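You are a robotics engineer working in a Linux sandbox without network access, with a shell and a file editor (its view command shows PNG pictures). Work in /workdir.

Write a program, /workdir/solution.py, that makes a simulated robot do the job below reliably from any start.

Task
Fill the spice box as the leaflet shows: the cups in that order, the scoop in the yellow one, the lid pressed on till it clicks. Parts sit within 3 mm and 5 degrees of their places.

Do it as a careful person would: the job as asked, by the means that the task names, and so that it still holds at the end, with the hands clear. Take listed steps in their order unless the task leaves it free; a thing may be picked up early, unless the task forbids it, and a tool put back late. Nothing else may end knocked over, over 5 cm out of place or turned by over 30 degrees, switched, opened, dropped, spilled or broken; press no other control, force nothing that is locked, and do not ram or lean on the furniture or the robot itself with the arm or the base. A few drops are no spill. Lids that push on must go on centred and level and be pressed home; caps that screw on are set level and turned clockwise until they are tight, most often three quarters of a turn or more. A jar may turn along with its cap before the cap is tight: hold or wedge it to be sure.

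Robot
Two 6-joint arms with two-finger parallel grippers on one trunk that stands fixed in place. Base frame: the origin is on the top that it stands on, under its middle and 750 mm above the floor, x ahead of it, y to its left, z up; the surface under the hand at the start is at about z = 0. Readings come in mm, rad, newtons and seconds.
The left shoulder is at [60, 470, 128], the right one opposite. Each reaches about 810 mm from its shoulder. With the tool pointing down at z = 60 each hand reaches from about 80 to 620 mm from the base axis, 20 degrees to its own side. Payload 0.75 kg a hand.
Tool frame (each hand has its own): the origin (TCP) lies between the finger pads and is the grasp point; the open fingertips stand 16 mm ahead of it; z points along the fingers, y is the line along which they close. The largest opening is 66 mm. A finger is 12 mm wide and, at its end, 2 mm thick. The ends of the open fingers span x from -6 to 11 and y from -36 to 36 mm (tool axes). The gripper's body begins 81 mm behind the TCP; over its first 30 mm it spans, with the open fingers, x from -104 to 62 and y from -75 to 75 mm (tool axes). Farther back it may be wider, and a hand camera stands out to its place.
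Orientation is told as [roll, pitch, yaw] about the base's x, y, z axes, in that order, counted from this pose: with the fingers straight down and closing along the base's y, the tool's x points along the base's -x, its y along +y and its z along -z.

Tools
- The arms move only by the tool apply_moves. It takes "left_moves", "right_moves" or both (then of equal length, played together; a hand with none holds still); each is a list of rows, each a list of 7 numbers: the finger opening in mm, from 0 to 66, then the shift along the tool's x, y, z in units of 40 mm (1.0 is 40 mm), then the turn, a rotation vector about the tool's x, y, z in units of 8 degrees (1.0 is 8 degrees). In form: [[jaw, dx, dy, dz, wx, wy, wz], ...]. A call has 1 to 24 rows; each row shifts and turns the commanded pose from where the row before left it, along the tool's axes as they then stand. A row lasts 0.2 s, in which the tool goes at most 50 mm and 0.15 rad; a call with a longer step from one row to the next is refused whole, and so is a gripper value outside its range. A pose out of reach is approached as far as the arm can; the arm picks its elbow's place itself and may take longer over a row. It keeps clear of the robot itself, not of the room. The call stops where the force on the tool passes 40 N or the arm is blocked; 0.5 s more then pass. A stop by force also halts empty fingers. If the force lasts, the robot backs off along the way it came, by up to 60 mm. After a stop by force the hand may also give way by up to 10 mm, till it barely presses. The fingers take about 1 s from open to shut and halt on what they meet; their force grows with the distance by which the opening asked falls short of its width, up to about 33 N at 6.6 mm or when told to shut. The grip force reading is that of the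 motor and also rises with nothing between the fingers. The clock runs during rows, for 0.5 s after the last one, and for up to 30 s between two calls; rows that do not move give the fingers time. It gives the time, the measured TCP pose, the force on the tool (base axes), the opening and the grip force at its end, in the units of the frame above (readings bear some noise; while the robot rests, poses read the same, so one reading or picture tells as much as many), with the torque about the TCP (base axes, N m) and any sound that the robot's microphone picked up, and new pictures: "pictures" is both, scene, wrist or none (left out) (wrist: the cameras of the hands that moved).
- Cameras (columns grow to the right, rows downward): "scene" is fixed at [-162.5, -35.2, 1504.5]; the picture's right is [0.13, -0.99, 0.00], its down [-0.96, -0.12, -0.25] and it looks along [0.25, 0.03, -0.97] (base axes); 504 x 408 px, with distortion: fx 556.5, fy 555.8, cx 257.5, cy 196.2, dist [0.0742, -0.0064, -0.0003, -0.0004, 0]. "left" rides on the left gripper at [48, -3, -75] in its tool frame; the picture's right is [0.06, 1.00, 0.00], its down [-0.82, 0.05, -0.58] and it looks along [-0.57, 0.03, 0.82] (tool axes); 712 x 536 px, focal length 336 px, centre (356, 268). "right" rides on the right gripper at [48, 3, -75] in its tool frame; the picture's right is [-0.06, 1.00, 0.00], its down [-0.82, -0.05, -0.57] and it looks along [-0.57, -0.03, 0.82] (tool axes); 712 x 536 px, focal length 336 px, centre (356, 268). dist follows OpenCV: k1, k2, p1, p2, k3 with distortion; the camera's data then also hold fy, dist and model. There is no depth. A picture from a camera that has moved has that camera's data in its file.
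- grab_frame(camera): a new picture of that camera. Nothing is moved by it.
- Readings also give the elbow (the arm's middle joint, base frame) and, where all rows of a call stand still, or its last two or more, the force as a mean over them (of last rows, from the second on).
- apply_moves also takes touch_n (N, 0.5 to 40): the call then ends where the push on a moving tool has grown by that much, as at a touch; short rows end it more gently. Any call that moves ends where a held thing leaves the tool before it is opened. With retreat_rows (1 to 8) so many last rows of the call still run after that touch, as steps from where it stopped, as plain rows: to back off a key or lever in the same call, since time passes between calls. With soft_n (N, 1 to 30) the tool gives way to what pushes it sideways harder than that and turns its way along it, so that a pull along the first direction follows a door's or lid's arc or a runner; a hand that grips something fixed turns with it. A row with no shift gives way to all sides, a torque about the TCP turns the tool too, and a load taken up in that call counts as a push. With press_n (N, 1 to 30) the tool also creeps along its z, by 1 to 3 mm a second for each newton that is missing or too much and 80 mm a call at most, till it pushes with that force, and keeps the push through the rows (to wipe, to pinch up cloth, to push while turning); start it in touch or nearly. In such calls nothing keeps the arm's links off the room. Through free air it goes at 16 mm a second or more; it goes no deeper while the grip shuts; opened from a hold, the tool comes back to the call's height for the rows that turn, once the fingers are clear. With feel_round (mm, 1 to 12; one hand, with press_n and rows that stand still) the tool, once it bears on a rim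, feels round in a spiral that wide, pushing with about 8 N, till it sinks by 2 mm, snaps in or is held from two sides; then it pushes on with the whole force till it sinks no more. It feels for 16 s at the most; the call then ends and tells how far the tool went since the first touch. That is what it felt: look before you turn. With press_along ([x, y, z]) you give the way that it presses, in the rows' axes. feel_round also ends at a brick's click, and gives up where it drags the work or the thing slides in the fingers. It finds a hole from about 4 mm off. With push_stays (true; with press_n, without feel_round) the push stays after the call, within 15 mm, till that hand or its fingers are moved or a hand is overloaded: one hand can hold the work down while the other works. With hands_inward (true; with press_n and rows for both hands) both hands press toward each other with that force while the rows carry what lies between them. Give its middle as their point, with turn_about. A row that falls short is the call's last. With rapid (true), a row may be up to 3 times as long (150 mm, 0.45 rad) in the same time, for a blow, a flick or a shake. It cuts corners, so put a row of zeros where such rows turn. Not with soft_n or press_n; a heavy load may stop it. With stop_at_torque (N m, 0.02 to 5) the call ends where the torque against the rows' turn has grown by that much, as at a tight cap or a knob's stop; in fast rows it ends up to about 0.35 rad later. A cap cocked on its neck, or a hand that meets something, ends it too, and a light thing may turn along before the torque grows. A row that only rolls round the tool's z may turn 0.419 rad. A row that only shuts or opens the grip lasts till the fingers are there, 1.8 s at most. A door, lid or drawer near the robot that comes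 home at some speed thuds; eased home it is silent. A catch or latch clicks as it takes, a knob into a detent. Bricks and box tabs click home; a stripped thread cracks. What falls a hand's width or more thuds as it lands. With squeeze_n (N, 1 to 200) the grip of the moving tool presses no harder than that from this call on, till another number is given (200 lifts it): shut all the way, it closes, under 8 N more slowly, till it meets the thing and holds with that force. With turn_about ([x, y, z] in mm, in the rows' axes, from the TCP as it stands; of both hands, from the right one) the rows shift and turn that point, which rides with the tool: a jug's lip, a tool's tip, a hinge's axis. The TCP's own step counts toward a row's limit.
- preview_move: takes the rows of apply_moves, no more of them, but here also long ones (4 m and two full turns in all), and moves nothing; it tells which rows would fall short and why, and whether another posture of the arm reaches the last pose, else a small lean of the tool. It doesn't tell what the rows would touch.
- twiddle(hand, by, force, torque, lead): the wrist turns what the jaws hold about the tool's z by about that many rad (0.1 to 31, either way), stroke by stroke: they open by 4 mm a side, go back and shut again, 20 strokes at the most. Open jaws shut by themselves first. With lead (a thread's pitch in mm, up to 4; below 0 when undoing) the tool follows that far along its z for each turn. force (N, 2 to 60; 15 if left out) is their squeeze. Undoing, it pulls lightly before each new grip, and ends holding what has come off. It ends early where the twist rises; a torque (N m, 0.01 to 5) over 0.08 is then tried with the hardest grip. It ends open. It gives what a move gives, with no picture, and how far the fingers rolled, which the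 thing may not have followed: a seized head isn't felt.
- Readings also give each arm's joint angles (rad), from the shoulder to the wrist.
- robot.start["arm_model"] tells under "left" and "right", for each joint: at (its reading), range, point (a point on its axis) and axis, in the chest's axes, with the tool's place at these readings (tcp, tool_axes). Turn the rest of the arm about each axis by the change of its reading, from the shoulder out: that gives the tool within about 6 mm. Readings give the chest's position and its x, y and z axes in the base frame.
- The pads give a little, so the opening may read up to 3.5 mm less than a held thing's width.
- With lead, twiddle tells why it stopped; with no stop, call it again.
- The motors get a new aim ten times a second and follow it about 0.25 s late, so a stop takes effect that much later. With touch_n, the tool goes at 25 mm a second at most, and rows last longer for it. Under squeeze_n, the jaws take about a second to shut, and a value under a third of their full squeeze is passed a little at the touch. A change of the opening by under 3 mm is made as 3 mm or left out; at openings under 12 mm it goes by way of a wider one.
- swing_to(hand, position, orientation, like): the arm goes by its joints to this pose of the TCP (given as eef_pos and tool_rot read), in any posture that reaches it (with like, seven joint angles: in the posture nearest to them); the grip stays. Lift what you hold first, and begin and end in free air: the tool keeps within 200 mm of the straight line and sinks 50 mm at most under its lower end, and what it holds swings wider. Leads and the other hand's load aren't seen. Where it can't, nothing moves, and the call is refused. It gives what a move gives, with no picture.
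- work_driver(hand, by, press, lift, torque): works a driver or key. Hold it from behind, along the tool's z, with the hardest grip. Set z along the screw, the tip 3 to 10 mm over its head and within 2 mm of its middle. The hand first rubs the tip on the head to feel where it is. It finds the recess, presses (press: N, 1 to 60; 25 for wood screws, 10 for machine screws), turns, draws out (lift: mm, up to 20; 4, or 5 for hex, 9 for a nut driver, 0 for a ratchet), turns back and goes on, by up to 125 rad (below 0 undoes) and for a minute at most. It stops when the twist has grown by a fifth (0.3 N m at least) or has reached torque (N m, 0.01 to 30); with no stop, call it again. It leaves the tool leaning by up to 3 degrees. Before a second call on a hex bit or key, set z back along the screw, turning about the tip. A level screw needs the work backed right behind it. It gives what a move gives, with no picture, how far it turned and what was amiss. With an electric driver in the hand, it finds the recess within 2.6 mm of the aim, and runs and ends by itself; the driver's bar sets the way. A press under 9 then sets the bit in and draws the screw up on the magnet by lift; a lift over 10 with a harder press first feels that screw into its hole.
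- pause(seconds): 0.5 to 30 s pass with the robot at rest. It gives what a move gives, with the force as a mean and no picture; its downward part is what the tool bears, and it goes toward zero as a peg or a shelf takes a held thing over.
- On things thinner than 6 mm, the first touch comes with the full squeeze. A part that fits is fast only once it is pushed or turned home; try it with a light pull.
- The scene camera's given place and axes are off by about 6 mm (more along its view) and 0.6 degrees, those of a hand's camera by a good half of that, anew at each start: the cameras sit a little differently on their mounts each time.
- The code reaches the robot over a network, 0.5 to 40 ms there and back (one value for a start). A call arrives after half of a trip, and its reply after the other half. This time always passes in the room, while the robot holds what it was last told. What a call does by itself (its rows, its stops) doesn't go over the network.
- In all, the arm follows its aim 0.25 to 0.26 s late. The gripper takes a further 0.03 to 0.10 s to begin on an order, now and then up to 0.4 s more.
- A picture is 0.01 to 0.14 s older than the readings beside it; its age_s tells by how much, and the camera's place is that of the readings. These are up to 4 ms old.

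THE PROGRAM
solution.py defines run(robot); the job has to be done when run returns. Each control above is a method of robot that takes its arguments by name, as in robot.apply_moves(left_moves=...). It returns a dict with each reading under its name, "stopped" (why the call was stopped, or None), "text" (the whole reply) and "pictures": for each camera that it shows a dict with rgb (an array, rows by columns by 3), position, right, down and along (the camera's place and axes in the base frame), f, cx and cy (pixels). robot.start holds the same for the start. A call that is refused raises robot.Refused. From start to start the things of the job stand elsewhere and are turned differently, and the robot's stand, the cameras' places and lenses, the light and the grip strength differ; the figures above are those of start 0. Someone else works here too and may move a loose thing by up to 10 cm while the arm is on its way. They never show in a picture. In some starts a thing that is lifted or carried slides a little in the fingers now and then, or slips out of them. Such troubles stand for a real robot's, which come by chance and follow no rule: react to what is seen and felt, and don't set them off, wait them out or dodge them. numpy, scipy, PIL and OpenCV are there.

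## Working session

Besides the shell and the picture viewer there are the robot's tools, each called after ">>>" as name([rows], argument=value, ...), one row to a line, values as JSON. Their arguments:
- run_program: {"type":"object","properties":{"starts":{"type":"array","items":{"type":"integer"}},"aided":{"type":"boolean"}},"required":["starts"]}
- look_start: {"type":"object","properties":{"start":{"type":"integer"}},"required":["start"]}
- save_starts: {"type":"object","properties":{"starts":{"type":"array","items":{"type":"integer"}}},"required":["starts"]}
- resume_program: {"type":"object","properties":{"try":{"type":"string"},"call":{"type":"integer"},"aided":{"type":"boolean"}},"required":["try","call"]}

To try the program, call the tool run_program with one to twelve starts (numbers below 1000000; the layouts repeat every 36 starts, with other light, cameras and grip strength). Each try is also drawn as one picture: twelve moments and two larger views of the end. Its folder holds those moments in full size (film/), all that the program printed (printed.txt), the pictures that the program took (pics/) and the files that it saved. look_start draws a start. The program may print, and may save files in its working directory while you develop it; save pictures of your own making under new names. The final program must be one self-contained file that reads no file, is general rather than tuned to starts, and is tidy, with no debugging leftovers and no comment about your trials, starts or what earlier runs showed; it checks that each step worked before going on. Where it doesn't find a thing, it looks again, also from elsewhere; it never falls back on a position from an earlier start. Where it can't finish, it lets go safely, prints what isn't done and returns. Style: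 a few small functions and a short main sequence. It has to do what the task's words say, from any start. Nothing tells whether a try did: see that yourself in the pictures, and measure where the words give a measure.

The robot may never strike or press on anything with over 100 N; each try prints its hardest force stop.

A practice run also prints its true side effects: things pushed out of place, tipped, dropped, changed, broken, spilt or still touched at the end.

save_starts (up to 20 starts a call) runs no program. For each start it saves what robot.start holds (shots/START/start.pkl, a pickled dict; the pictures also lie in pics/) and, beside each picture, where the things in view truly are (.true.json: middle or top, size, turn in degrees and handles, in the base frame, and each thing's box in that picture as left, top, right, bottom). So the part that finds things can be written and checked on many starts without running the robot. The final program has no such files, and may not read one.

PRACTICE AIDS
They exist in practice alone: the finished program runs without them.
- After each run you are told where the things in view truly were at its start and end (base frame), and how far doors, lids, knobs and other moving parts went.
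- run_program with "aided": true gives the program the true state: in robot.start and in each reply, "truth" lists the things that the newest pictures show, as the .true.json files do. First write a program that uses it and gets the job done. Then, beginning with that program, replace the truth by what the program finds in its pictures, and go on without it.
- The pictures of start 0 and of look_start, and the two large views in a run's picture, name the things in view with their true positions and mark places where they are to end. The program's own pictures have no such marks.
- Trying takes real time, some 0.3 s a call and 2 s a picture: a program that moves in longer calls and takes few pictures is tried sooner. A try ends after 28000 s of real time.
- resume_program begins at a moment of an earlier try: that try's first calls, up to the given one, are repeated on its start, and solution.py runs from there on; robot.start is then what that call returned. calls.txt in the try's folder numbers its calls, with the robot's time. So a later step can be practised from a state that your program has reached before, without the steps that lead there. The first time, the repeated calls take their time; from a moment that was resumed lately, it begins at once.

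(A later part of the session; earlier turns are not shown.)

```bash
            arm.trim(target - axes @ foot, axes, level, high, foot, touching=goal[2] < 46)
            if np.hypot(*miss[:2]) < 3.5 and not tipped:
                break
        return foot

    def foot_height(self, arm, foot):
        place, axes = arm.pose()
        return (place + axes @ foot)[2]

    def dip_start(self, arm, goal, depth):
        """The point so far above goal (from the box's middle) from which a dip comes down on it."""
        out = at_height(self.box + goal - arm.shoulder, 0)
        return goal + depth * (UP + out * (arm.shoulder[2] - goal[2] - depth / 2) / (out @ out))

    def roomiest(self, name):
        """The place near a ring cup's slot that leaves most room to the wall and to the cups around."""
        goal = slot(name).place
        others = np.array([pose.place[:2] for part, pose in self.seated.items() if part != name]).reshape(-1, 2)

        def merit(shift):
            place = goal[:2] + shift
            room = min(58.5 - np.hypot(*place), *(np.hypot(*(others - place).T) - 56), 1.2)
            return room - .25 * np.hypot(*shift)

        return goal + at_height(max(product(np.arange(-2, 2.1, .25), repeat=2), key=merit), 0)

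    def seat_cup(self, arm, name, foot):
        goal = slot(name).place
        entry = at_height(self.roomiest(name), 44)
        for wiggle in (0, 1, -1, 0):
            if self.foot_height(arm, foot) < 40:
                break
            start = self.dip_start(arm, entry + .8 * wiggle * np.cross(UP, goal) / RING_RADIUS, 11)
            foot = self.line_up(arm, 'cup', foot, start, .6, 2.5)
            arm.dip(self.foot_height(arm, foot) - 33)
            foot, tilt = self.held(arm.look(), 'cup', foot)
            if self.foot_height(arm, foot) > 40 or np.linalg.norm(tilt) > .08:
                arm.rise(57 - self.foot_height(arm, foot), 8)
        if self.foot_height(arm, foot) > 40:
            raise Trouble(f'the {name} does not go in')
        arm.rise(9 - self.foot_height(arm, foot), 5)
        foot = self.line_up(arm, 'cup', foot, self.dip_start(arm, goal, 4), .6, 2.5)
        self.set_down(arm, foot, goal[2], 59)

    def seat_scoop(self, arm, name, foot):
        goal = slot(name).place
        self.line_up(arm, 'scoop', foot, at_height(goal, 54), .8, 3)
        place, axes = arm.pose()
        place = self.box + self.dip_start(arm, goal, 5) - axes @ foot
        arm.move(place, axes, 5)
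        arm.trim(place, axes, .6, 2, foot)
        self.set_down(arm, foot, goal[2], 16)

    def set_down(self, arm, foot, floor, opening):
        """Lower a part the last bit onto what is at height floor, and let go."""
        for _ in range(3):
            above = self.foot_height(arm, foot) - floor
            if above < 1 or arm.read('force')[2] > 9:
                break
            arm.dip(above + 1)
        arm.grip(opening)

    def close_lid(self, arm, name, foot):
        """Set the lid on the box, centred and level, and press till it clicks."""
        for _ in range(3):
            foot = self.line_up(arm, 'lid', foot, self.dip_start(arm, 46 * UP, 9), .6, 2.5)
            place, axes = arm.pose()
            heard = arm.dip(self.foot_height(arm, foot) - 41)
            place = self.box + SEAT['lid'] * UP - axes @ foot
            for depth in range(0, 30, 4):
                if 'snap' in heard or 'click' in heard or arm.read('force')[2] > 30:
                    break
                heard += arm.follow([arm.solve(place - depth * UP, axes)], 3, touching=True)
            arm.follow([arm.solve(*arm.pose()) - arm.lead[0] + arm.lead.mean(0)], 2, touching=True)
            if 'snap' in heard or 'click' in heard:
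                arm.grip(OPENING['lid'])
                return
            arm.rise(58 - self.foot_height(arm, foot), 8)
        raise Trouble('the lid does not click')

    def transfer(self, name):
        """One go at taking a part to its slot, or nearer to it."""
        kind, plan = kind_of(name), self.plan(name)
        arm, foot = plan.grasp.arm, self.pick(name, plan)
        if foot is None:
            return
        was_seated = self.seated.pop(name, None)
        if was_seated:
            self.loose[name] = Pose(self.box + was_seated.place, was_seated.yaw)
        to_box = apart(plan.target.place, self.box) < 89
        if was_seated:
            arm.rise(4, 4)
        else:
            arm.rise(CARRY_HEIGHT[kind] - self.foot_height(arm, foot))
            axes = tool_axes(plan.put_yaw, plan.grasp.lean)
            place = at_height(plan.target.place, CARRY_HEIGHT[kind]) - axes @ foot
            arm.follow(best_route(arm, place, axes, self.obstacles(name), self.back(), SIZE[kind][0]))
            arm.rise((56 if to_box else 6) - self.foot_height(arm, foot), 10)
        if not to_box:
            self.set_down(arm, foot, 0, OPENING[kind])
            self.loose[name] = plan.target
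            return
        {'cup': self.seat_cup, 'scoop': self.seat_scoop, 'lid': self.close_lid}[kind](arm, name, foot)
        del self.loose[name]
        self.seated[name] = slot(name)
        self.clear(arm)
        if name != 'lid':
            self.inspect(arm.look(), name)

    def recover(self, name):
        """After trouble: put down what a hand still holds, and note where a dropped part will be."""
        for arm in self.at_work:
            if arm.held_width is not None:
                axes = arm.pose()[1]
                arm.rise(max(0, 112 - arm.pose()[0][2]))
                spot = min(free_spots(kind_of(name), self.obstacles(name), self.box),
                           key=lambda p: apart(p, arm.pose()[0]) + 3 * max(0, apart(p, arm.shoulder) - 520))
                arm.move(at_height(spot, 112), axes)
                arm.rise(TIP_HEIGHT[kind_of(name)] + 16 - arm.pose()[0][2], 8)
                arm.grip(OPENING[kind_of(name)])
            elif arm.opening == 0:
                arm.grip(GRIP_WIDTH[kind_of(name)] + 5)
            else:
                continue
            if name not in self.seated:
                self.loose[name] = Pose(at_height(arm.pose()[0], 0), 0. if name == 'scoop' else None)
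            self.clear(arm)
            if name not in self.note(sight(arm.look())) | set(self.seated):
                self.search(name)

    def put_in(self, name):
        """Go on until a part sits in its slot."""
        for attempt in range(12):
            try:
                for needed in ('box', name):
                    if needed not in {**self.loose, **self.seated}:
                        self.search(needed)
                self.transfer(name)
            except Trouble as trouble:
                print(f'{name}: {trouble}')
                self.recover(name)
            if name in self.seated and self.off_by(name) < (.5 if attempt < 2 else .75):
                return
        raise Trouble(f'the {name} could not be put in its place')


SQUEEZE = 20
GRIP_WIDTH = {'cup': 54.6, 'scoop': 7.2, 'lid': 23.}


def run(robot):
    job, to_do = Job(robot), list(PARTS)
    try:
        job.survey()
        while to_do:
            job.put_in(to_do[0])
            to_do.pop(0)
    except (Trouble, robot.Refused) as trouble:
        print(f'Stopped: {trouble}. Not done: {", ".join(to_do)}.')
    for arm in job.arms:
        job.rest(arm)
E
cat > ../dev/debug.py <<'E'


# ================================================================ development only
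import pickle, traceback, functools, os
np.set_printoptions(precision=2,suppress=True,linewidth=220)
_OUT=open('out.txt','w'); _S={'t':0,'n':0,'truth':{},'depth':0,'views':[]}
def dbg(*a): print('%4.0f #%d'%(_S['t'],_S['n']),' '*_S['depth'],*a,file=_OUT,flush=True)
_print=print
def print(*a,**k):
    if 'file' not in k: dbg('PRINT',*a)
    _print(*a,**k)
class _Robot:
    def __init__(s,r): s.r=r; s.start=r.start; s.Refused=r.Refused; s.take(r.start)
    def take(s,o):
        _S['t']=o.get('t',_S['t'])
        for t in o.get('truth') or []: _S['truth'][t['name'].replace('spice ','').replace('box lid','lid').replace(' cup','')]=t
    def __getattr__(s,k):
        def f(**a):
            o=getattr(s.r,k)(**a); _S['n']+=1; s.take(o)
            for key in('stopped','heard'):
                if o.get(key): dbg('!!',key,o[key])
            for key in o:
                if 'reach' in key or 'short' in key: dbg('!!',key,o[key])
            return o
        return f
def _wrap(owner,name,show,always=False):
    g=owner if isinstance(owner,dict) else None
    f=g[name] if g else getattr(owner,name)
    @functools.wraps(f)
    def w(*a,**k):
        if always: dbg('>',name,*[x for x in a if isinstance(x,str)])
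        _S['depth']+=always
        try: r=f(*a,**k)
        finally: _S['depth']-=always
        if show:
            m=show(r,*a,**k)
            if m: dbg(name,*m)
        return r
    if g: g[name]=w
    else: setattr(owner,name,w)
def _T(n):
    t=_S['truth'].get(n); return None if t is None else np.array([*t['centre'][:2],t['centre'][2]-SIZE[kind_of(n)][1]/2])
def _rel():
    b=_T('box'); o=[]
    for n in PARTS:
        if _T(n) is not None and b is not None and apart(_T(n),b)<89: o.append('%s%s%s'%(n[:4],(_T(n)-b-slot(n).place).round(1),'' if not _S['truth'][n]['tilt'] else 't%d'%_S['truth'][n]['tilt'])+(' yaw %d'%_S['truth'][n]['yaw'] if n=='scoop' else ''))
    return ' '.join(o)
def _look(v,arm):
    _S['views'].append(dict(n=_S['n'],arm=arm.name,errors=arm.errors.copy(),gap=arm.read('finger_gap'),pic={k:x for k,x in arm.reading['pictures'][arm.name].items() if k!='rgb'},truth=dict(_S['truth']),fits=[],t=_S['t']))
    v.log=_S['views'][-1]; return ['view',len(_S['views'])-1,arm.name]
def _fit(m,view,shape,place,spread,reach=8):
    if hasattr(view,'log') and len(view.log['fits'])<80: view.log['fits'].append((shape,place,spread,reach,m))
    if reach in(14,20,10) and spread[0]<3 or reach==5 and spread[1]==.3: return [len(shape.points),'reach',reach,'at',m.place,'shift',m.place-place,'tilt',np.degrees(m.turned).round(1),'score %.2f seen %.2f'%(m.score,m.seen)]
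def _follow(r,arm,path,wait=1,touching=False):
    e=arm.pose()[0]-arm.pose(path[-1])[0]
    return [arm.name[0],len(path),arm.pose()[0].round(1),'e',(about_z(-arm.joints()[0])@e).round(1),'F',arm.read('force'),'gap',arm.read('finger_gap')]
_wrap(Arm,'look',_look); _wrap(globals(),'fit',_fit); _wrap(Arm,'follow',_follow)
_wrap(Arm,'grip',lambda r,a,*x:[x,'gap',a.read('finger_gap'),a.read('grasp_force'),a.pose()[0].round(1),'F',a.read('force')])
_wrap(globals(),'calibrate',lambda r,arms,g:[{x[0].name:len(x) for x in g}]+['\n      %s %s %s %s'%(a.name,np.degrees(a.errors[:6]).round(2),a.errors[6:12].round(1),np.degrees(a.errors[12:]).round(2)) for a in arms])
_wrap(Job,'note',lambda r,j,s:['%s%s'%(n[:4],(j.loose[n].place-(_T(n) if _T(n) is not None else 0))[:2].round(1))+(' yaw %.1f/%s'%(np.degrees(j.loose[n].yaw),_S['truth'].get(n,{}).get('yaw')) if n=='scoop' else '') for n in r] or ['nothing'])
_wrap(Job,'plan',lambda p,j,n:[n,'cost %.1f'%p.cost,p.grasp.arm.name,'lean',round(np.degrees(p.grasp.lean)),'flip',p.grasp.flip>0,'yaws',np.degrees([p.pick_yaw,p.put_yaw]).round(),'from',j.pose_of(n).place.round(),'to',p.target.place.round()])
_wrap(Job,'inspect',lambda r,j,v,n:[' '.join('%s%s'%(k[:4],(p.place-slot(k).place)[:2].round(1))+(' yaw %.1f'%np.degrees(p.yaw) if k=='scoop' else '') for k,p in j.seated.items()),'\n           TRUE',_rel()])
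for _n in('put_in','pick','line_up','search','recover','set_down','close_lid','survey'): _wrap(Job,_n,None,True)
_run=run
def run(robot):
    r=_Robot(robot)
    try: _run(r)
    except Exception: dbg(traceback.format_exc()); raise
    finally:
        dbg('END',_rel())
        for v in _S['views']: v['fits']=[(tuple(s),p,sp,re,tuple(m)) for s,p,sp,re,m in v['fits']]
        pickle.dump(dict(start=robot.start,views=_S['views']),open('log.pkl','wb'))
E
cat > ../dev/build.sh <<'E'
#!/bin/bash
cd /workdir; cat src/p1_head.py src/p2_arm.py src/p3_view.py src/p4_plan.py src/p5_job.py > dev/core.py
if [ "$1" = final ]; then cp dev/core.py solution.py; else cat dev/core.py dev/debug.py > solution.py; fi
python3 -m py_compile solution.py && wc -l dev/core.py
E
chmod +x ../dev/build.sh; ../dev/build.sh
cat > ../dev/c4.py <<'E'
import sys,pickle,time,types; sys.path.insert(0,'/workdir/dev')
from core import *
np.set_printoptions(precision=2,suppress=True,linewidth=200)
for st in(1,14):
    L=pickle.load(open(f'/workdir/runs/007_start{st}/log.pkl','rb')); S=L[0][1]
    job=Job(types.SimpleNamespace(start=S)); arms={a.name:a for a in job.arms}
    T={t['name'].replace('spice ','').replace('box lid','lid').replace(' cup',''):t for t in S['truth']}
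    views=[View(arms[r['hand']],r['pictures'][r['hand']],66) for tag,r in [x for x in L[1:] if x[0]=='rand'][::3]]; t0=time.time()
    for calibrated in (False, True):
        sightings = [s for view in views for s in sight(view, calibrated)]
        groups = [agreeing(sightings, name, 8 if calibrated else 70) for name in (*SLOTS, 'lid', 'box')]
        print([len(g) for g in groups],len(sightings),time.time()-t0)
        calibrate(job.arms, [group for group in groups if len(group) > 1])
        for v in views: v.update()
        for a in job.arms: print(np.degrees(a.errors[:6]),a.errors[6:12],np.degrees(a.errors[12:]))
    ss=[s for view in views for s in sight(view)]; job.note(ss); print(time.time()-t0)
    print({n:(p.place[:2]-T[n]['centre'][:2]).round(1).tolist() for n,p in job.loose.items()})
    print([(s.pose.place[:2].round(1).tolist(),round(np.degrees(s.pose.yaw),1),round(s.match.score,2)) for s in ss if s.name=='scoop'],T['scoop'])
    print('false',[(s.name,s.pose.place.round().tolist(),round(s.match.score,2)) for s in ss if apart(s.pose.place,T[s.name]['centre'])>10])
E
python3 ../dev/c4.py
```

```text
1025 dev/core.py
[6, 6, 2, 5, 4, 4, 10, 15, 0] 58 9.206772565841675
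[-2.13  0.75 -0.59  5.01 -0.6  -5.1 ] [-1.65  0.59  0.47 -3.03  4.02  0.16] [-0.24 -0.08 -0.08]
[-0.93 -0.16  0.09  2.37  1.48  1.37] [ 1.65 -0.59 -1.12 -0.62  1.57  4.01] [-0.22  0.03  0.  ]
[6, 6, 2, 5, 4, 5, 10, 15, 14] 82 23.904128313064575
[-1.98  0.79 -0.6   4.96 -0.63 -5.04] [-2.11 -0.12  0.69 -3.18  3.94  0.25] [-0.27 -0.08 -0.08]
[-0.96 -0.05  0.13  2.4   1.41  1.37] [ 2.11  0.12 -0.99 -0.79  1.76  3.64] [-0.18  0.01 -0.  ]
37.47816014289856
{'mustard': [1.6, 1.8], 'turmeric': [-3.5, 4.1], 'salt': [-4.3, 1.1], 'chilli': [0.1, 3.9], 'cardamom': [0.3, 3.7], 'box': [-0.8, 2.6], 'lentil': [-0.6, 1.4], 'cumin': [0.7, 3.8], 'scoop': [-3.3, 3.3], 'lid': [-2.6, 1.9]}
[([202.4, -292.2], np.float64(169.1), np.float64(0.62)), ([201.4, -292.0], np.float64(169.5), np.float64(0.69)), ([201.9, -292.8], np.float64(173.2), np.float64(0.67)), ([201.3, -291.7], np.float64(169.0), np.float64(0.81)), ([201.7, -291.7], np.float64(169.3), np.float64(0.75)), ([202.1, -292.0], np.float64(169.4), np.float64(0.67)), ([202.3, -290.8], np.float64(165.4), np.float64(0.66)), ([540.7, -111.9], np.float64(12.6), np.float64(0.46)), ([201.7, -291.7], np.float64(169.0), np.float64(0.83)), ([202.0, -291.9], np.float64(169.6), np.float64(0.75)), ([201.6, -291.7], np.float64(168.7), np.float64(0.74))] {'name': 'spice scoop', 'centre': [205.0, -295.0, 5.0], 'size': [44.0, 20.0, 10.0], 'yaw': 169.0, 'tilt': 0, 'foot_top_z': [0.0, 11.0]}
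false [('box', [339.0, -162.0, -4.0], np.float64(0.54)), ('box', [345.0, -166.0, -3.0], np.float64(0.58)), ('box', [347.0, -192.0, -9.0], np.float64(0.54)), ('scoop', [541.0, -112.0, -0.0], np.float64(0.46)), ('cumin', [501.0, -136.0, -1.0], np.float64(0.57))]
[2, 16, 5, 9, 12, 14, 7, 14, 0] 90 6.19326114654541
[-0.09  0.11 -0.15  1.45  0.07 -0.24] [-0.33 -0.92  0.1   3.49 -0.8  -1.52] [0.05 0.02 0.  ]
[ 0.36  0.   -0.31 -1.15 -0.56 -0.94] [ 0.33  0.92 -0.58  0.5  -3.39 -0.12] [-0.01 -0.13  0.02]
[2, 15, 4, 9, 12, 14, 7, 14, 18] 108 15.849966764450073
[-0.18  0.2  -0.17  1.46  0.07 -0.24] [ 0.14 -1.01  0.32  3.47 -0.76 -1.68] [0.05 0.01 0.  ]
[ 0.38 -0.08 -0.29 -1.16 -0.56 -0.96] [-0.14  1.01 -0.88  0.46 -3.47 -0.05] [-0.01 -0.12  0.02]
27.08022665977478
{'mustard': [3.4, -1.1], 'turmeric': [6.1, -0.2], 'salt': [4.1, 0.6], 'chilli': [2.1, -0.8], 'cardamom': [3.6, -0.4], 'box': [3.8, -0.9], 'lentil': [2.1, -0.2], 'cumin': [1.8, -0.7], 'scoop': [4.8, -0.3], 'lid': [5.2, 0.3]}
[([540.1, -162.7], np.float64(120.7), np.float64(0.47)), ([151.8, -252.3], np.float64(6.3), np.float64(0.72)), ([152.2, -252.9], np.float64(3.9), np.float64(0.7)), ([152.2, -252.1], np.float64(6.1), np.float64(0.65)), ([546.6, -112.0], np.float64(14.9), np.float64(0.47)), ([151.5, -252.4], np.float64(6.3), np.float64(0.61)), ([545.9, -105.6], np.float64(-148.3), np.float64(0.49)), ([151.5, -252.9], np.float64(3.6), np.float64(0.61)), ([151.9, -253.0], np.float64(4.6), np.float64(0.69)), ([151.5, -251.9], np.float64(6.8), np.float64(0.66))] {'name': 'spice scoop', 'centre': [147.0, -252.0, 5.0], 'size': [44.0, 20.0, 10.0], 'yaw': 6.0, 'tilt': 0, 'foot_top_z': [0.0, 11.0]}
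false [('mustard', [433.0, 252.0, 0.0], np.float64(0.61)), ('scoop', [540.0, -163.0, -0.0], np.float64(0.47)), ('salt', [591.0, -43.0, -0.0], np.float64(0.52)), ('cumin', [403.0, -347.0, 0.0], np.float64(0.65)), ('scoop', [547.0, -112.0, -0.0], np.float64(0.47)), ('scoop', [546.0, -106.0, -0.0], np.float64(0.49))]
```

```bash
cd /workdir; ls; cat dev/build.sh; cat src/p1_head.py src/p2_arm.py
```

```text
__pycache__
dev
pics
runs
shots
solution.py
src
start0
#!/bin/bash
cd /workdir; cat src/p1_head.py src/p2_arm.py src/p3_view.py src/p4_plan.py src/p5_job.py > dev/core.py
if [ "$1" = final ]; then cp dev/core.py solution.py; else cat dev/core.py dev/debug.py > solution.py; fi
python3 -m py_compile solution.py && wc -l dev/core.py
"""Fill the spice box as its leaflet shows, then press the lid on.

The hand cameras survey the table; the rims seen in those pictures also calibrate both arms.
Each part is then found again, picked, lined up with the box by eye, set down and inspected.
Lengths are in mm, angles in rad, and places in the robot's base frame.
"""
from collections import namedtuple
from itertools import product

import cv2
import numpy as np
from scipy.spatial.transform import Rotation

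UP = np.array([0., 0., 1.])
TOOL_DOWN = np.diag([-1., 1., -1.])

# The leaflet: the cups in their order, each with its bearing (degrees) from the box's middle.
SLOTS = {'turmeric': None, 'cardamom': -120, 'salt': -60, 'chilli': 0, 'cumin': 60, 'mustard': 120, 'lentil': 180}
RING_RADIUS = 57.25
SCOOP_YAW = -np.pi / 2
SEAT = {'cup': 4., 'scoop': 31., 'lid': 34.}      # height of a part's foot in the filled box

# Circular edges of each kind of part, as (radius, half width, height above its foot).
RIMS = {'cup': [(27., .75, 40.)], 'box': [(87.3, .75, 45.3)], 'lid': [(92.25, 0., 14.3), (78., 0., 14.3)]}
SIZE = {'cup': (28., 40.), 'box': (89., 46.), 'lid': (92.5, 36.), 'scoop': (23., 10.)}      # radius, height

# Colour of each spice against the steel top: log red/green, log green/blue, log brightness.
SPICES = {'turmeric': (.32, .98, -.1), 'cardamom': (-.12, .54, -.1), 'salt': (.02, .02, 0.), 'chilli': (.86, .08, -.8),
          'cumin': (.26, .32, -.4), 'mustard': (.06, -.01, -1.), 'lentil': (.58, .55, -.3)}

Pose = namedtuple('Pose', 'place yaw')      # place of a part's foot; yaw is None where any way round will do


class Trouble(Exception):
    """A step went wrong; it may be tried again."""


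def kind_of(name):
    return 'cup' if name in SLOTS else name


# ---------------------------------------------------------------- geometry

def about_z(a):
    return np.array([[np.cos(a), -np.sin(a), 0], [np.sin(a), np.cos(a), 0], [0, 0, 1]])


def about_y(a):
    return np.array([[np.cos(a), 0, np.sin(a)], [0, 1, 0], [-np.sin(a), 0, np.cos(a)]])


def turn(vector):
    return cv2.Rodrigues(np.asarray(vector, float))[0]


def turn_between(axes, other):
    """The rotation vector, in the first axes, that takes them to the other."""
    return Rotation.from_matrix(axes.T @ other).as_rotvec()


def tool_axes(yaw, lean):
    """Fingers down, camera looking toward yaw, the gripper's body leaning that way by lean."""
    return about_z(yaw) @ about_y(lean) @ TOOL_DOWN


def heading(a):
    return np.array([np.cos(a), np.sin(a), 0.])


def wrap(a):
    return (a + np.pi) % (2 * np.pi) - np.pi


def at_height(p, z):
    return np.array([p[0], p[1], z], float)


def apart(p, q):
    return np.hypot(p[0] - q[0], p[1] - q[1])


UPPER_ARM, FOREARM, HAND = np.array([59.55, 0., 300.]), 300., 199.7


def forward(q):
    """Tool place (from the shoulder) and axes at the joint angles q."""
    upper = about_z(q[0]) @ about_y(q[1])
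    fore = upper @ about_y(q[2])
    axes = fore @ about_z(q[3]) @ about_y(q[4]) @ about_z(q[5])
    return upper @ UPPER_ARM + FOREARM * fore[:, 2] + HAND * axes[:, 2], axes


def inverse(place, axes):
    """Joint angles, elbow up, for a tool place (from the shoulder) and axes."""
    wrist = place - HAND * axes[:, 2]
    length, crank = np.linalg.norm(UPPER_ARM), np.arctan2(UPPER_ARM[0], UPPER_ARM[2])
    bend = np.arccos(np.clip((wrist @ wrist - length ** 2 - FOREARM ** 2) / (2 * length * FOREARM), -1, 1))
    waist = np.arctan2(wrist[1], wrist[0])
    shoulder = (np.arctan2(np.hypot(*wrist[:2]), wrist[2]) - crank
                - np.arctan2(FOREARM * np.sin(bend), length + FOREARM * np.cos(bend)))
    rest = (about_z(waist) @ about_y(shoulder + bend + crank)).T @ axes
    return np.array([waist, shoulder, bend + crank, np.arctan2(rest[1, 2], rest[0, 2]),
                     np.arccos(np.clip(rest[2, 2], -1, 1)), np.arctan2(rest[2, 1], -rest[2, 0])])


# ---------------------------------------------------------------- arms

class Arm:
    """One arm: its readings, its calibration, and moves that allow for the friction in its joints."""

    def __init__(self, robot, name):
        self.robot, self.name, self.reading = robot, name, robot.start
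        self.side = 1 if name == 'left' else -1
        self.shoulder = np.array([60., 470. * self.side, 128.])
        self.errors = np.zeros(15)
        (place, axes), (eye, eye_axes) = self.read_pose(), camera_pose(robot.start['pictures'][name])
        self.mount = axes.T @ (eye - place), axes.T @ eye_axes
        self.aim, self.aim_sure = self.joints(), False
        # How far each joint's command has to be ahead of it, going forward (first row) and back.
        self.lead = np.array([[3, 0, 4, 4, 5, 4], [-3, -35, -15, -4, -5, -4]]) / 1e3
        self.opening, self.held_width = 66., None

    def read(self, key):
        return self.reading[f'{self.name}_{key}']

    def read_pose(self):
        return np.array(self.read('eef_pos')), Rotation.from_euler('xyz', self.read('tool_rot')).as_matrix() @ TOOL_DOWN

    def joints(self):
        place, axes = self.read_pose()
        return inverse(place - self.shoulder, axes)

    def pose(self, q=None):
        """Where the tool truly is, now or at the joint readings q."""
        place, axes = forward((self.joints() if q is None else q) + self.errors[:6])
        return place + self.shoulder + self.errors[6:9], axes

    def solve(self, place, axes):
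        return inverse(place - self.shoulder - self.errors[6:9], axes) - self.errors[:6]

    def camera(self, q, errors):
        place, axes = forward(q + errors[:6])
        eye = place + self.shoulder + errors[6:9] + axes @ (self.mount[0] + errors[9:12])
        return eye, axes @ turn(errors[12:]) @ self.mount[1]

    def look(self):
        self.reading = {**self.reading, **self.robot.grab_frame(camera=self.name)}
        return View(self, self.reading['pictures'][self.name], self.read('finger_gap'))

    def rows(self, aim):
        """Rows that take the command to the joint angles aim."""
        (start, axes), (end, end_axes) = forward(self.aim), forward(aim)
        self.aim, spin = aim, turn_between(axes, end_axes)
        n = int(max(np.linalg.norm(end - start) / 49, np.linalg.norm(spin) / .148)) + 1
        return [[self.opening, *(end - start) @ axes @ turn(spin * k / n) / (40 * n), *np.degrees(spin) / (8 * n)]
                for k in range(n)]

    def play(self, rows, **options):
        """Run rows and give what was heard; raises Trouble at a stop or when the held part is gone."""
        heard = ''
        for first in range(0, len(rows), 24):
            moves = {f'{self.name}_moves': np.array(rows[first:first + 24], float).tolist()}
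            self.reading = self.robot.apply_moves(**moves, **options)
            heard += str(self.reading.get('heard') or '')
            lost = self.held_width is not None and self.read('finger_gap') < self.held_width - 3.5
            if self.reading['stopped'] or lost or any('out of reach' in key for key in self.reading):
                self.aim, self.aim_sure = self.joints(), False
                self.held_width = None if lost or 'left the tool' in str(self.reading['stopped']) else self.held_width
                raise Trouble(self.reading['stopped'] or ('the part slipped out' if lost else 'out of reach'))
        return heard

    def follow(self, path, wait=1, touching=False):
        """Go through the joint angles of path; joints that have almost no way to go are left alone."""
        start = q = self.joints()
        used, way, rows = np.abs(np.array(path) - q).max(0) > .002, np.zeros(6), []
        for goal in path:
            step = np.sign(goal - q) * used * (np.abs(goal - q) > .0005)
            way, q = np.where(step, step, way), np.where(step, goal, q)
            rows += self.rows(np.where(step, goal + np.where(step > 0, *self.lead), self.aim))
        heard = self.play(rows + [[self.opening] + [0] * 6] * wait)
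        end = self.joints()
        for joint in np.flatnonzero(way * self.aim_sure * (not touching)):
            row, lead = int(way[joint] < 0), self.aim[joint] - end[joint]
            if abs(end[joint] - start[joint]) > .0015 or (lead - self.lead[row, joint]) * way[joint] > 0:
                self.lead[row, joint] = lead
        return heard

    def path(self, place, axes, count=None, bulge=0., timing=1., step=30.):
        """Joint angles along a line to a pose; bulge bends it sideways, and timing above 1 turns the tool late."""
        here, start, end = self.pose()[0], self.joints(), self.solve(place, axes)
        way = place - here
        count = count or int(1.4 * max((np.linalg.norm(way) + abs(bulge)) / step, np.abs(end - start).max() / .14)) + 2
        aside = np.cross(UP, way) / (np.hypot(*way[:2]) + 1e-6)
        path = []
        for done in np.sin(np.linspace(0, np.pi / 2, count + 1)[1:]) ** 2:
            turned = done ** timing if timing >= 1 else 1 - (1 - done) ** (1 / timing)
            point = here + way * done + aside * bulge * np.sin(np.pi * done)
            path.append(self.solve(point, self.pose(start + (end - start) * turned)[1]))
        return path

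    def move(self, place, axes, step=30., **options):
        return self.follow(self.path(place, axes, step=step), **options)

    def rise(self, height, step=15.):
        """Straight up or down by height."""
        place, axes = self.pose()
        self.move(place + height * UP, axes, step)

    def trim(self, place, axes, level=.6, high=1.5, ahead=np.zeros(3), touching=False):
        """Bring the point ahead (tool axes) to where it is in this pose: by the shoulder and the wrist if near."""
        goal = place + axes @ ahead

        def point(q):
            there, its_axes = self.pose(q)
            return there + its_axes @ ahead

        for _ in range(8):
            q = self.joints()
            miss = goal - point(q)
            if np.hypot(*miss[:2]) < level and abs(miss[2]) < high:
                return
            if np.hypot(*miss[:2]) > 4 or abs(miss[2]) > 10:
                self.move(place, axes, 10, touching=touching)
                continue
            joints = np.eye(6)[[1, 3, 4]]
            jacobian = np.array([point(q + joint / 1e3) - point(q) for joint in joints]).T * 1e3
            change = np.linalg.solve(jacobian, miss * [1, 1, abs(miss[2]) >= high])
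            self.follow([q + change @ joints], touching=touching)

    def dip(self, depth, touching=True):
        """Lower the tool by the shoulder alone, which leaves the other joints stuck where they were trimmed."""
        change = np.eye(6)[1] * depth / apart(self.pose()[0], self.shoulder)
        count = int(abs(depth) / 5) + 1
        return self.follow([self.joints() + change * (k + 1) / count for k in range(count)], 2, touching)

    def grip(self, opening, squeeze=200):
        self.opening, self.held_width = opening, None
        self.play([[opening] + [0] * 6] * 2, squeeze_n=squeeze)

    def renew_aim(self):
        """After a stop the command is only roughly known; this sets it outright. For free air only."""
        if self.aim_sure:
            return
        aim = self.joints() + self.lead.mean(0)
        place, axes = forward(aim)
        try:
            self.reading = self.robot.swing_to(
                hand=self.name, position=(place + self.shoulder).tolist(), like=self.read('joint angles'),
                orientation=Rotation.from_matrix(axes @ TOOL_DOWN).as_euler('xyz').tolist())
            self.aim, self.aim_sure = aim, True
        except self.robot.Refused:
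            pass
```

```bash
cd /workdir; cat src/p3_view.py
```

```text
# ---------------------------------------------------------------- pictures

# Outline of one finger as the hand camera sees it (tool axes, y from the pad).
FINGER = np.array([[-9, 0, -58], [-7, -.5, 17], [8, -.5, 17], [8, 4, 17], [17, 24, -30], [17, 150, -30], [-9, 150, -58]])
Outline = namedtuple('Outline', 'points across width')
Fit = namedtuple('Fit', 'place turned score seen pixels used weights')


class View:
    """A hand camera's picture, placed by its arm's present calibration."""

    def __init__(self, arm, picture, gap):
        self.arm, self.rgb, self.f = arm, picture['rgb'], picture['f']
        self.middle = np.array([picture['cx'], picture['cy']]) - .5
        place, axes = camera_pose(picture)
        axes = axes @ arm.mount[1].T
        self.q = inverse(place - axes @ arm.mount[0] - arm.shoulder, axes)
        self.free = np.ones(self.rgb.shape[:2], np.uint8)
        self.place, self.axes = arm.mount[0] + arm.errors[9:12], arm.mount[1]
        for side in (1, -1):
            finger = self.project((FINGER + [0, gap / 2, 0]) * [1, side, 1])
            cv2.fillPoly(self.free, [finger.astype(np.int32)], 0)
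        self.free = cv2.erode(self.free, np.ones((5, 5)), borderValue=0)
        self.white = np.median(self.rgb[::4, ::4][self.free[::4, ::4] > 0], axis=0)
        self.update()

    def update(self):
        self.place, self.axes = self.arm.camera(self.q, self.arm.errors)

    def project(self, points):
        local = (points - self.place) @ self.axes
        return local[..., :2] / np.maximum(local[..., 2:], 1e-3) * self.f + self.middle

    def rays(self, pixels):
        return np.c_[(pixels - self.middle) / self.f, np.ones(len(pixels))]

    def sample(self, image, pixels, mode=cv2.INTER_LINEAR):
        return cv2.remap(image, np.atleast_3d(pixels).reshape(len(pixels), -1, 2).astype(np.float32), None, mode)

    def shows(self, points):
        return self.sample(self.free, self.project(points), cv2.INTER_NEAREST).squeeze() > 0

    def hide(self, points):
        """Leave out what lies behind a solid with these corners."""
        cv2.fillConvexPoly(self.free, cv2.convexHull(self.project(points).clip(-1e4, 1e4).astype(np.int32)), 0)

    def tint(self, colours):
        """Colours in the terms of SPICES."""
        red, green, blue = np.moveaxis(np.log((colours + 8.) / (self.white + 8.)), -1, 0)
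        return np.stack([red - green, green - blue, green], -1)

    def plan(self, centre, half, step):
        """The picture redrawn as a level square round centre: colours, places and what is in sight."""
        ticks = np.arange(-half, half + step / 2, step)
        places = centre + np.stack(np.meshgrid(ticks, ticks, 0., indexing='ij'), -1)[:, :, 0]
        steep = np.hypot(*(places - self.place)[..., :2].T).T < 2 * (self.place[2] - centre[2])
        return self.sample(self.rgb, self.project(places)).astype(np.float32), places, self.shows(places) & steep


def camera_pose(picture):
    axes = Rotation.from_matrix(np.c_[picture['right'], picture['down'], picture['along']]).as_matrix()
    return np.array(picture['position'], float), axes


def outline(*parts):
    """Points round the rims of (kind, place) parts."""
    points, across, width = [], [], []
    for kind, place in parts:
        for radius, half, height in RIMS[kind]:
            out = np.array([heading(a) for a in np.linspace(0, 2 * np.pi, 48 if kind == 'cup' else 96, endpoint=False)])
            points.append(place + radius * out + height * UP)
            across.append(out)
            width.append(np.full(len(out), half))
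    return Outline(np.vstack(points), np.vstack(across), np.concatenate(width))


def scoop_outline(yaw):
    """Points round the scoop's bowl and along its handle, which points toward yaw."""
    bowl = np.array([heading(a) for a in np.linspace(.7, 2 * np.pi - .7, 40)])
    sides = [([x, 4 * side, 7], [0, side, 0]) for x in np.linspace(1, 19, 14) for side in (1, -1)]
    points, across = np.array(sides + [([22, y, 7], [1, 0, 0]) for y in np.linspace(-2, 2, 8)]).transpose(1, 0, 2)
    points, across = np.vstack([[-12, 0, 9.5] + 10 * bowl, points]), np.vstack([bowl, across])
    return Outline(points @ about_z(yaw).T, across @ about_z(yaw).T, np.zeros(len(points)))


def lookup(table, offsets):
    """Row by row, the table's value so many pixels from its middle (two columns a pixel)."""
    column = np.clip(2 * offsets + table.shape[1] // 2, 0, table.shape[1] - 1.001)
    low, rows = column.astype(int), np.arange(len(table))
    return table[rows, low] + (table[rows, low + 1] - table[rows, low]) * (column - low)


def rim_evidence(view, pixels, normals, half_width, reach):
    """For each pixel, how much the picture looks like a rim at each offset along its normal."""
    offsets = np.arange(-reach - 4, reach + 4.1, .5)
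    lines = pixels[:, None] + normals[:, None] * offsets[:, None]
    beside = normals[:, None, ::-1] * [-1, 1]
    colours = sum(view.sample(view.rgb, lines + k * beside, cv2.INTER_CUBIC).astype(float) for k in range(-2, 3)) / 5
    slope = 2 * np.sqrt((np.gradient(colours, axis=1) ** 2).mean(-1))
    offsets = offsets[8:-8]
    inner, outer = (lookup(slope, offsets[:, None] + k * half_width).T for k in (-1, 1))
    sharp = np.sqrt(inner) + np.sqrt(outer) + 2 * (inner * outer) ** .25
    return offsets, (inner / (inner + 8) + outer / (outer + 8)) / 2, sharp


def guesses(offsets, evidence, jacobian, prior):
    """The most promising moves of an outline, from random samples of the evidence's peaks."""
    smooth = cv2.GaussianBlur(evidence, (0, 1), offsets[-1] / 15 + .5)
    smooth -= cv2.blur(smooth, (21, 1))
    smooth[:, [0, -1]] = 0
    peaks = np.where((smooth > np.roll(smooth, 1, 1)) & (smooth >= np.roll(smooth, -1, 1)), smooth.clip(0), 0) ** 2 + 1e-12
    freedom = max(2, (np.abs(jacobian).max(0) > .5).sum())
    drawn = np.random.default_rng(0).choice(peaks.size, (600, freedom), p=peaks.ravel() / peaks.sum())
    rows, columns = np.unravel_index(drawn, peaks.shape)
    part = jacobian[rows].transpose(0, 2, 1)
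    moves = np.linalg.solve(part @ jacobian[rows] + np.eye(len(prior)) / 2,
                            part @ offsets[columns][..., None] - prior[:, None] / 2)[..., 0]
    moves[0] = 0
    merit = lookup(smooth, moves @ jacobian.T).mean(1) - .002 * ((moves + prior) ** 2).sum(1)
    return moves[np.argsort(-merit)[:6]]


def polish(move, offsets, evidence, sharp, jacobian, prior):
    """Pull a guess onto the nearest rim points; gives its merit, the move, the points' offsets and weights."""
    rows = np.arange(len(sharp))
    for scale in (1.5, 1., 1.):
        near = np.exp(-(offsets - (jacobian @ move)[:, None]) ** 2 / (8 * scale ** 2))
        k = np.argmax(sharp * near, 1).clip(2, len(offsets) - 3)
        k += np.sign(sharp[rows, k + 1] - sharp[rows, k - 1]).astype(int) * (
            np.maximum(sharp[rows, k + 1], sharp[rows, k - 1]) > sharp[rows, k])
        before, top, after = sharp[rows, k - 1], sharp[rows, k], sharp[rows, k + 1]
        found = offsets[k] + np.clip((after - before) / np.maximum(2 * top - after - before, 1e-6), -1, 1) / 4
        for _ in range(3):
            weights = evidence[rows, k] ** 2 / (1 + ((found - jacobian @ move) / (.4 * scale)) ** 2)
            move = np.linalg.solve(jacobian.T * weights @ jacobian + np.eye(len(move)) / 10,
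                                   jacobian.T * weights @ found - prior / 10)
    agreed = evidence[rows, k] / (1 + ((found - jacobian @ move) / .7) ** 2)
    return agreed.mean() - .004 * ((move + prior) ** 2).sum(), move, found, weights


def fit(view, shape, place, spread, reach=8):
    """Match an outline near place; spread is how far it may shift (level, up), tip and turn."""
    spread, state = np.array(spread, float)[[0, 0, 1, 2, 2, 3]], np.zeros(6)
    pivot = shape.points.mean(0)

    def drawn(state, nudge=0.):
        move = state * spread
        return view.project((shape.points + nudge - pivot) @ turn(move[3:]).T + pivot + place + move[:3])

    for window in (reach, 4):
        pixels = drawn(state)
        normals = (drawn(state, np.cross(UP, shape.across)) - pixels)[:, ::-1] * [1, -1]
        normals /= np.linalg.norm(normals, axis=1, keepdims=True) + 1e-9
        scale = np.abs(((drawn(state, shape.across) - pixels) * normals).sum(1))
        half_width = np.where(shape.width > 0, np.hypot(scale * shape.width, .6), 0).clip(0, 3.9)
        seen = view.sample(view.free, pixels, cv2.INTER_NEAREST).ravel() > 0
        if seen.sum() < 16:
            return Fit(place, np.zeros(3), 0., 0., None, None, None)
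        jacobian = np.array([((drawn(state + d) - pixels) * normals).sum(1) * 1e3 for d in np.eye(6) / 1e3]).T[seen]
        offsets, evidence, sharp = rim_evidence(view, pixels[seen], normals[seen], half_width[seen], window)
        starts = guesses(offsets, evidence, jacobian, state) if window > 4 else [np.zeros(6)]
        score, move, found, weights = max((polish(m, offsets, evidence, sharp, jacobian, state) for m in starts),
                                          key=lambda result: result[0])
        state = state + move
    shift, turned = np.split(state * spread, 2)
    return Fit(place + shift + pivot - turn(turned) @ pivot, turned, score, seen.mean(),
               pixels[seen] + normals[seen] * found[:, None], seen, np.sqrt(weights) * scale[seen])


def ring_peaks(view, kind, count):
    """Places on the table where the picture has edges like the rims of this kind of part."""
    height = RIMS[kind][0][2]
    drop = view.place[2] - height
    step = drop / (190 if kind == 'cup' else 120)
    colours, places, seen = view.plan(at_height(view.place + .7 * drop * view.axes[:, 2], height), 1.4 * drop, step)
    colours = cv2.GaussianBlur(colours, (0, 0), .7)
    slope = np.gradient(colours, axis=0) + 1j * np.gradient(colours, axis=1)
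    doubled = (slope ** 2).mean(-1)
    seen = cv2.erode(seen.astype(np.float32), np.ones((3, 3)))
    edges = doubled / (np.abs(doubled) + 12) * seen
    ticks = np.arange(-(RIMS[kind][0][0] // step) - 4, RIMS[kind][0][0] // step + 5) * step
    spoke = ticks[:, None] + 1j * ticks
    band = sum(np.exp(-((np.abs(spoke) - radius) / step) ** 2) for radius, _, _ in RIMS[kind])
    kernel = band / band.sum() * np.exp(2j * np.angle(spoke))
    match = cv2.filter2D(edges.real, -1, kernel.real) + cv2.filter2D(edges.imag, -1, kernel.imag)
    match /= np.maximum(cv2.filter2D(seen, -1, np.abs(kernel), borderType=cv2.BORDER_CONSTANT), .6)
    peaks = (match == cv2.dilate(match, np.ones((21, 21)))) & (match > .2)
    return [at_height(p, 0) for p in places[peaks][np.argsort(-match[peaks])[:count]]]


def spice_in(view, match):
    """The spice whose colour fills a matched rim, if any."""
    middle = view.project(match.place + 40 * UP)
    inside = middle + (match.pixels - middle) * np.linspace(.2, .8, 5)[:, None, None]
    tint = view.tint(np.median(view.sample(view.rgb, inside).reshape(-1, 3), axis=0))
    misfit = {name: np.linalg.norm((tint - colour) * [1, 1, .2]) for name, colour in SPICES.items()}
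    name = min(misfit, key=misfit.get)
    return name if misfit[name] < .25 else None


def scoop_blobs(view, floor):
    """Poses of red-brown patches of the scoop's size and shape, for a scoop lying at height floor."""
    drop = view.place[2] - floor - 5
    step = drop / 300
    colours, places, seen = view.plan(at_height(view.place + .5 * drop * view.axes[:, 2], floor + 5), 1.2 * drop, step)
    tint = view.tint(cv2.GaussianBlur(colours, (0, 0), .8))
    wood = (tint[..., 0] - .6 * tint[..., 1] > .12) & seen
    count, labels, stats, _ = cv2.connectedComponentsWithStats(wood.astype(np.uint8))
    for label in range(1, count):
        if not 330 < stats[label, cv2.CC_STAT_AREA] * step ** 2 < 950:
            continue
        points = places[labels == label][:, :2]
        axis = np.linalg.eigh(np.cov(points.T))[1][:, 1]
        along = (points - points.mean(0)) @ axis
        if (along ** 3).sum() < 0:
            axis, along = -axis, -along
        if 37 < np.ptp(along) < 56 and np.ptp(points @ [-axis[1], axis[0]]) < 32:
            middle = points.mean(0) + axis * (along.max() + along.min()) / 2
            yield Pose(at_height(middle, floor), np.arctan2(axis[1], axis[0]))


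Sighting = namedtuple('Sighting', 'name pose view match')


def sight_scoop(view, floor):
    for pose in scoop_blobs(view, floor):
        match = fit(view, scoop_outline(pose.yaw), pose.place, (1.5, .2, 0, .05), 5)
        if match.score > .4 and match.seen > .7:
            yield Sighting('scoop', Pose(match.place, pose.yaw + match.turned[2]), view, match)


def sight(view, calibrated=True):
    """All parts that a picture shows. Before the calibration, only the cups and the lid can be told."""
    found = list(sight_scoop(view, 0.)) if calibrated else []
    spread = (4, 2.5, .01, 0) if calibrated else (15, 15, .06, 0)
    for kind, count in (('cup', 9), ('lid', 2), ('box', 2 * calibrated)):
        for place in ring_peaks(view, kind, count):
            match = fit(view, outline((kind, np.zeros(3))), place, spread, 7 if kind == 'cup' else 14)
            if match.score > .52 and match.seen > .5:
                name = spice_in(view, match) if kind == 'cup' else kind
                found += [Sighting(name, Pose(match.place, None), view, match)] if name else []
    return found


def agreeing(sightings, name, within):
    """The best supported group of one part's sightings that lie close together."""
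    own = [s for s in sightings if s.name == name]
    groups = [[s for s in own if apart(s.pose.place, seed.pose.place) < within] for seed in own]
    return max(groups, key=lambda group: sum(s.match.score - .45 for s in group), default=[])


# ---------------------------------------------------------------- calibration

# What each of an arm's errors is expected to be within: joint zeros, base shift, camera shift, camera turn.
ERROR_SPREAD = np.array([.025, .008, .008, .05, .025, .05, 5, 5, 1.5, 3, 3, 3, .005, .005, .005])


def rim_misses(sighting, shape, errors, centre):
    """By how many pixels the rim points of a sighting miss the outline round centre."""
    view, match = sighting.view, sighting.match
    eye, axes = view.arm.camera(view.q, errors)
    rays, model = view.rays(match.pixels) @ axes.T, centre + shape.points[match.used]
    points = eye + rays * (model[:, 2:] - eye[2]) / rays[:, 2:]
    return ((points - model) * shape.across[match.used]).sum(1) * match.weights


def calibrate(arms, groups):
    """Set both arms' errors so that all sightings of each part agree with one rim standing on the table."""
    shapes = [outline((kind_of(group[0].name), np.zeros(3))) for group in groups]
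    centres = [np.median([s.pose.place[:2] for s in group], axis=0) for group in groups]
    state = np.concatenate([arm.errors for arm in arms] + centres)
    prior = np.concatenate([ERROR_SPREAD ** -2] * 2 + [np.full(2 * len(groups), 1e-9)])
    for scale in (30, 15, 8, 4, 2, 1, 1, 1):
        matrix, slope = np.diag(prior), prior * state
        for k, group in enumerate(groups):
            for sighting in group:
                own = np.r_[15 * arms.index(sighting.view.arm) + np.arange(15), 30 + 2 * k, 31 + 2 * k]
                misses, *shifted = [rim_misses(sighting, shapes[k], x[:15], at_height(x[15:], 0))
                                    for x in state[own] + 1e-5 * np.eye(18, 17, -1)]
                jacobian = (shifted - misses) * 1e5
                weight = 12 / len(misses) / (1 + (misses ** 2).mean() / scale ** 2) ** 2
                matrix[np.ix_(own, own)] += weight * jacobian @ jacobian.T
                slope[own] += weight * jacobian @ misses
        state -= np.linalg.solve(matrix, slope)
    arms[0].errors, arms[1].errors = state[:15], state[15:30]
```

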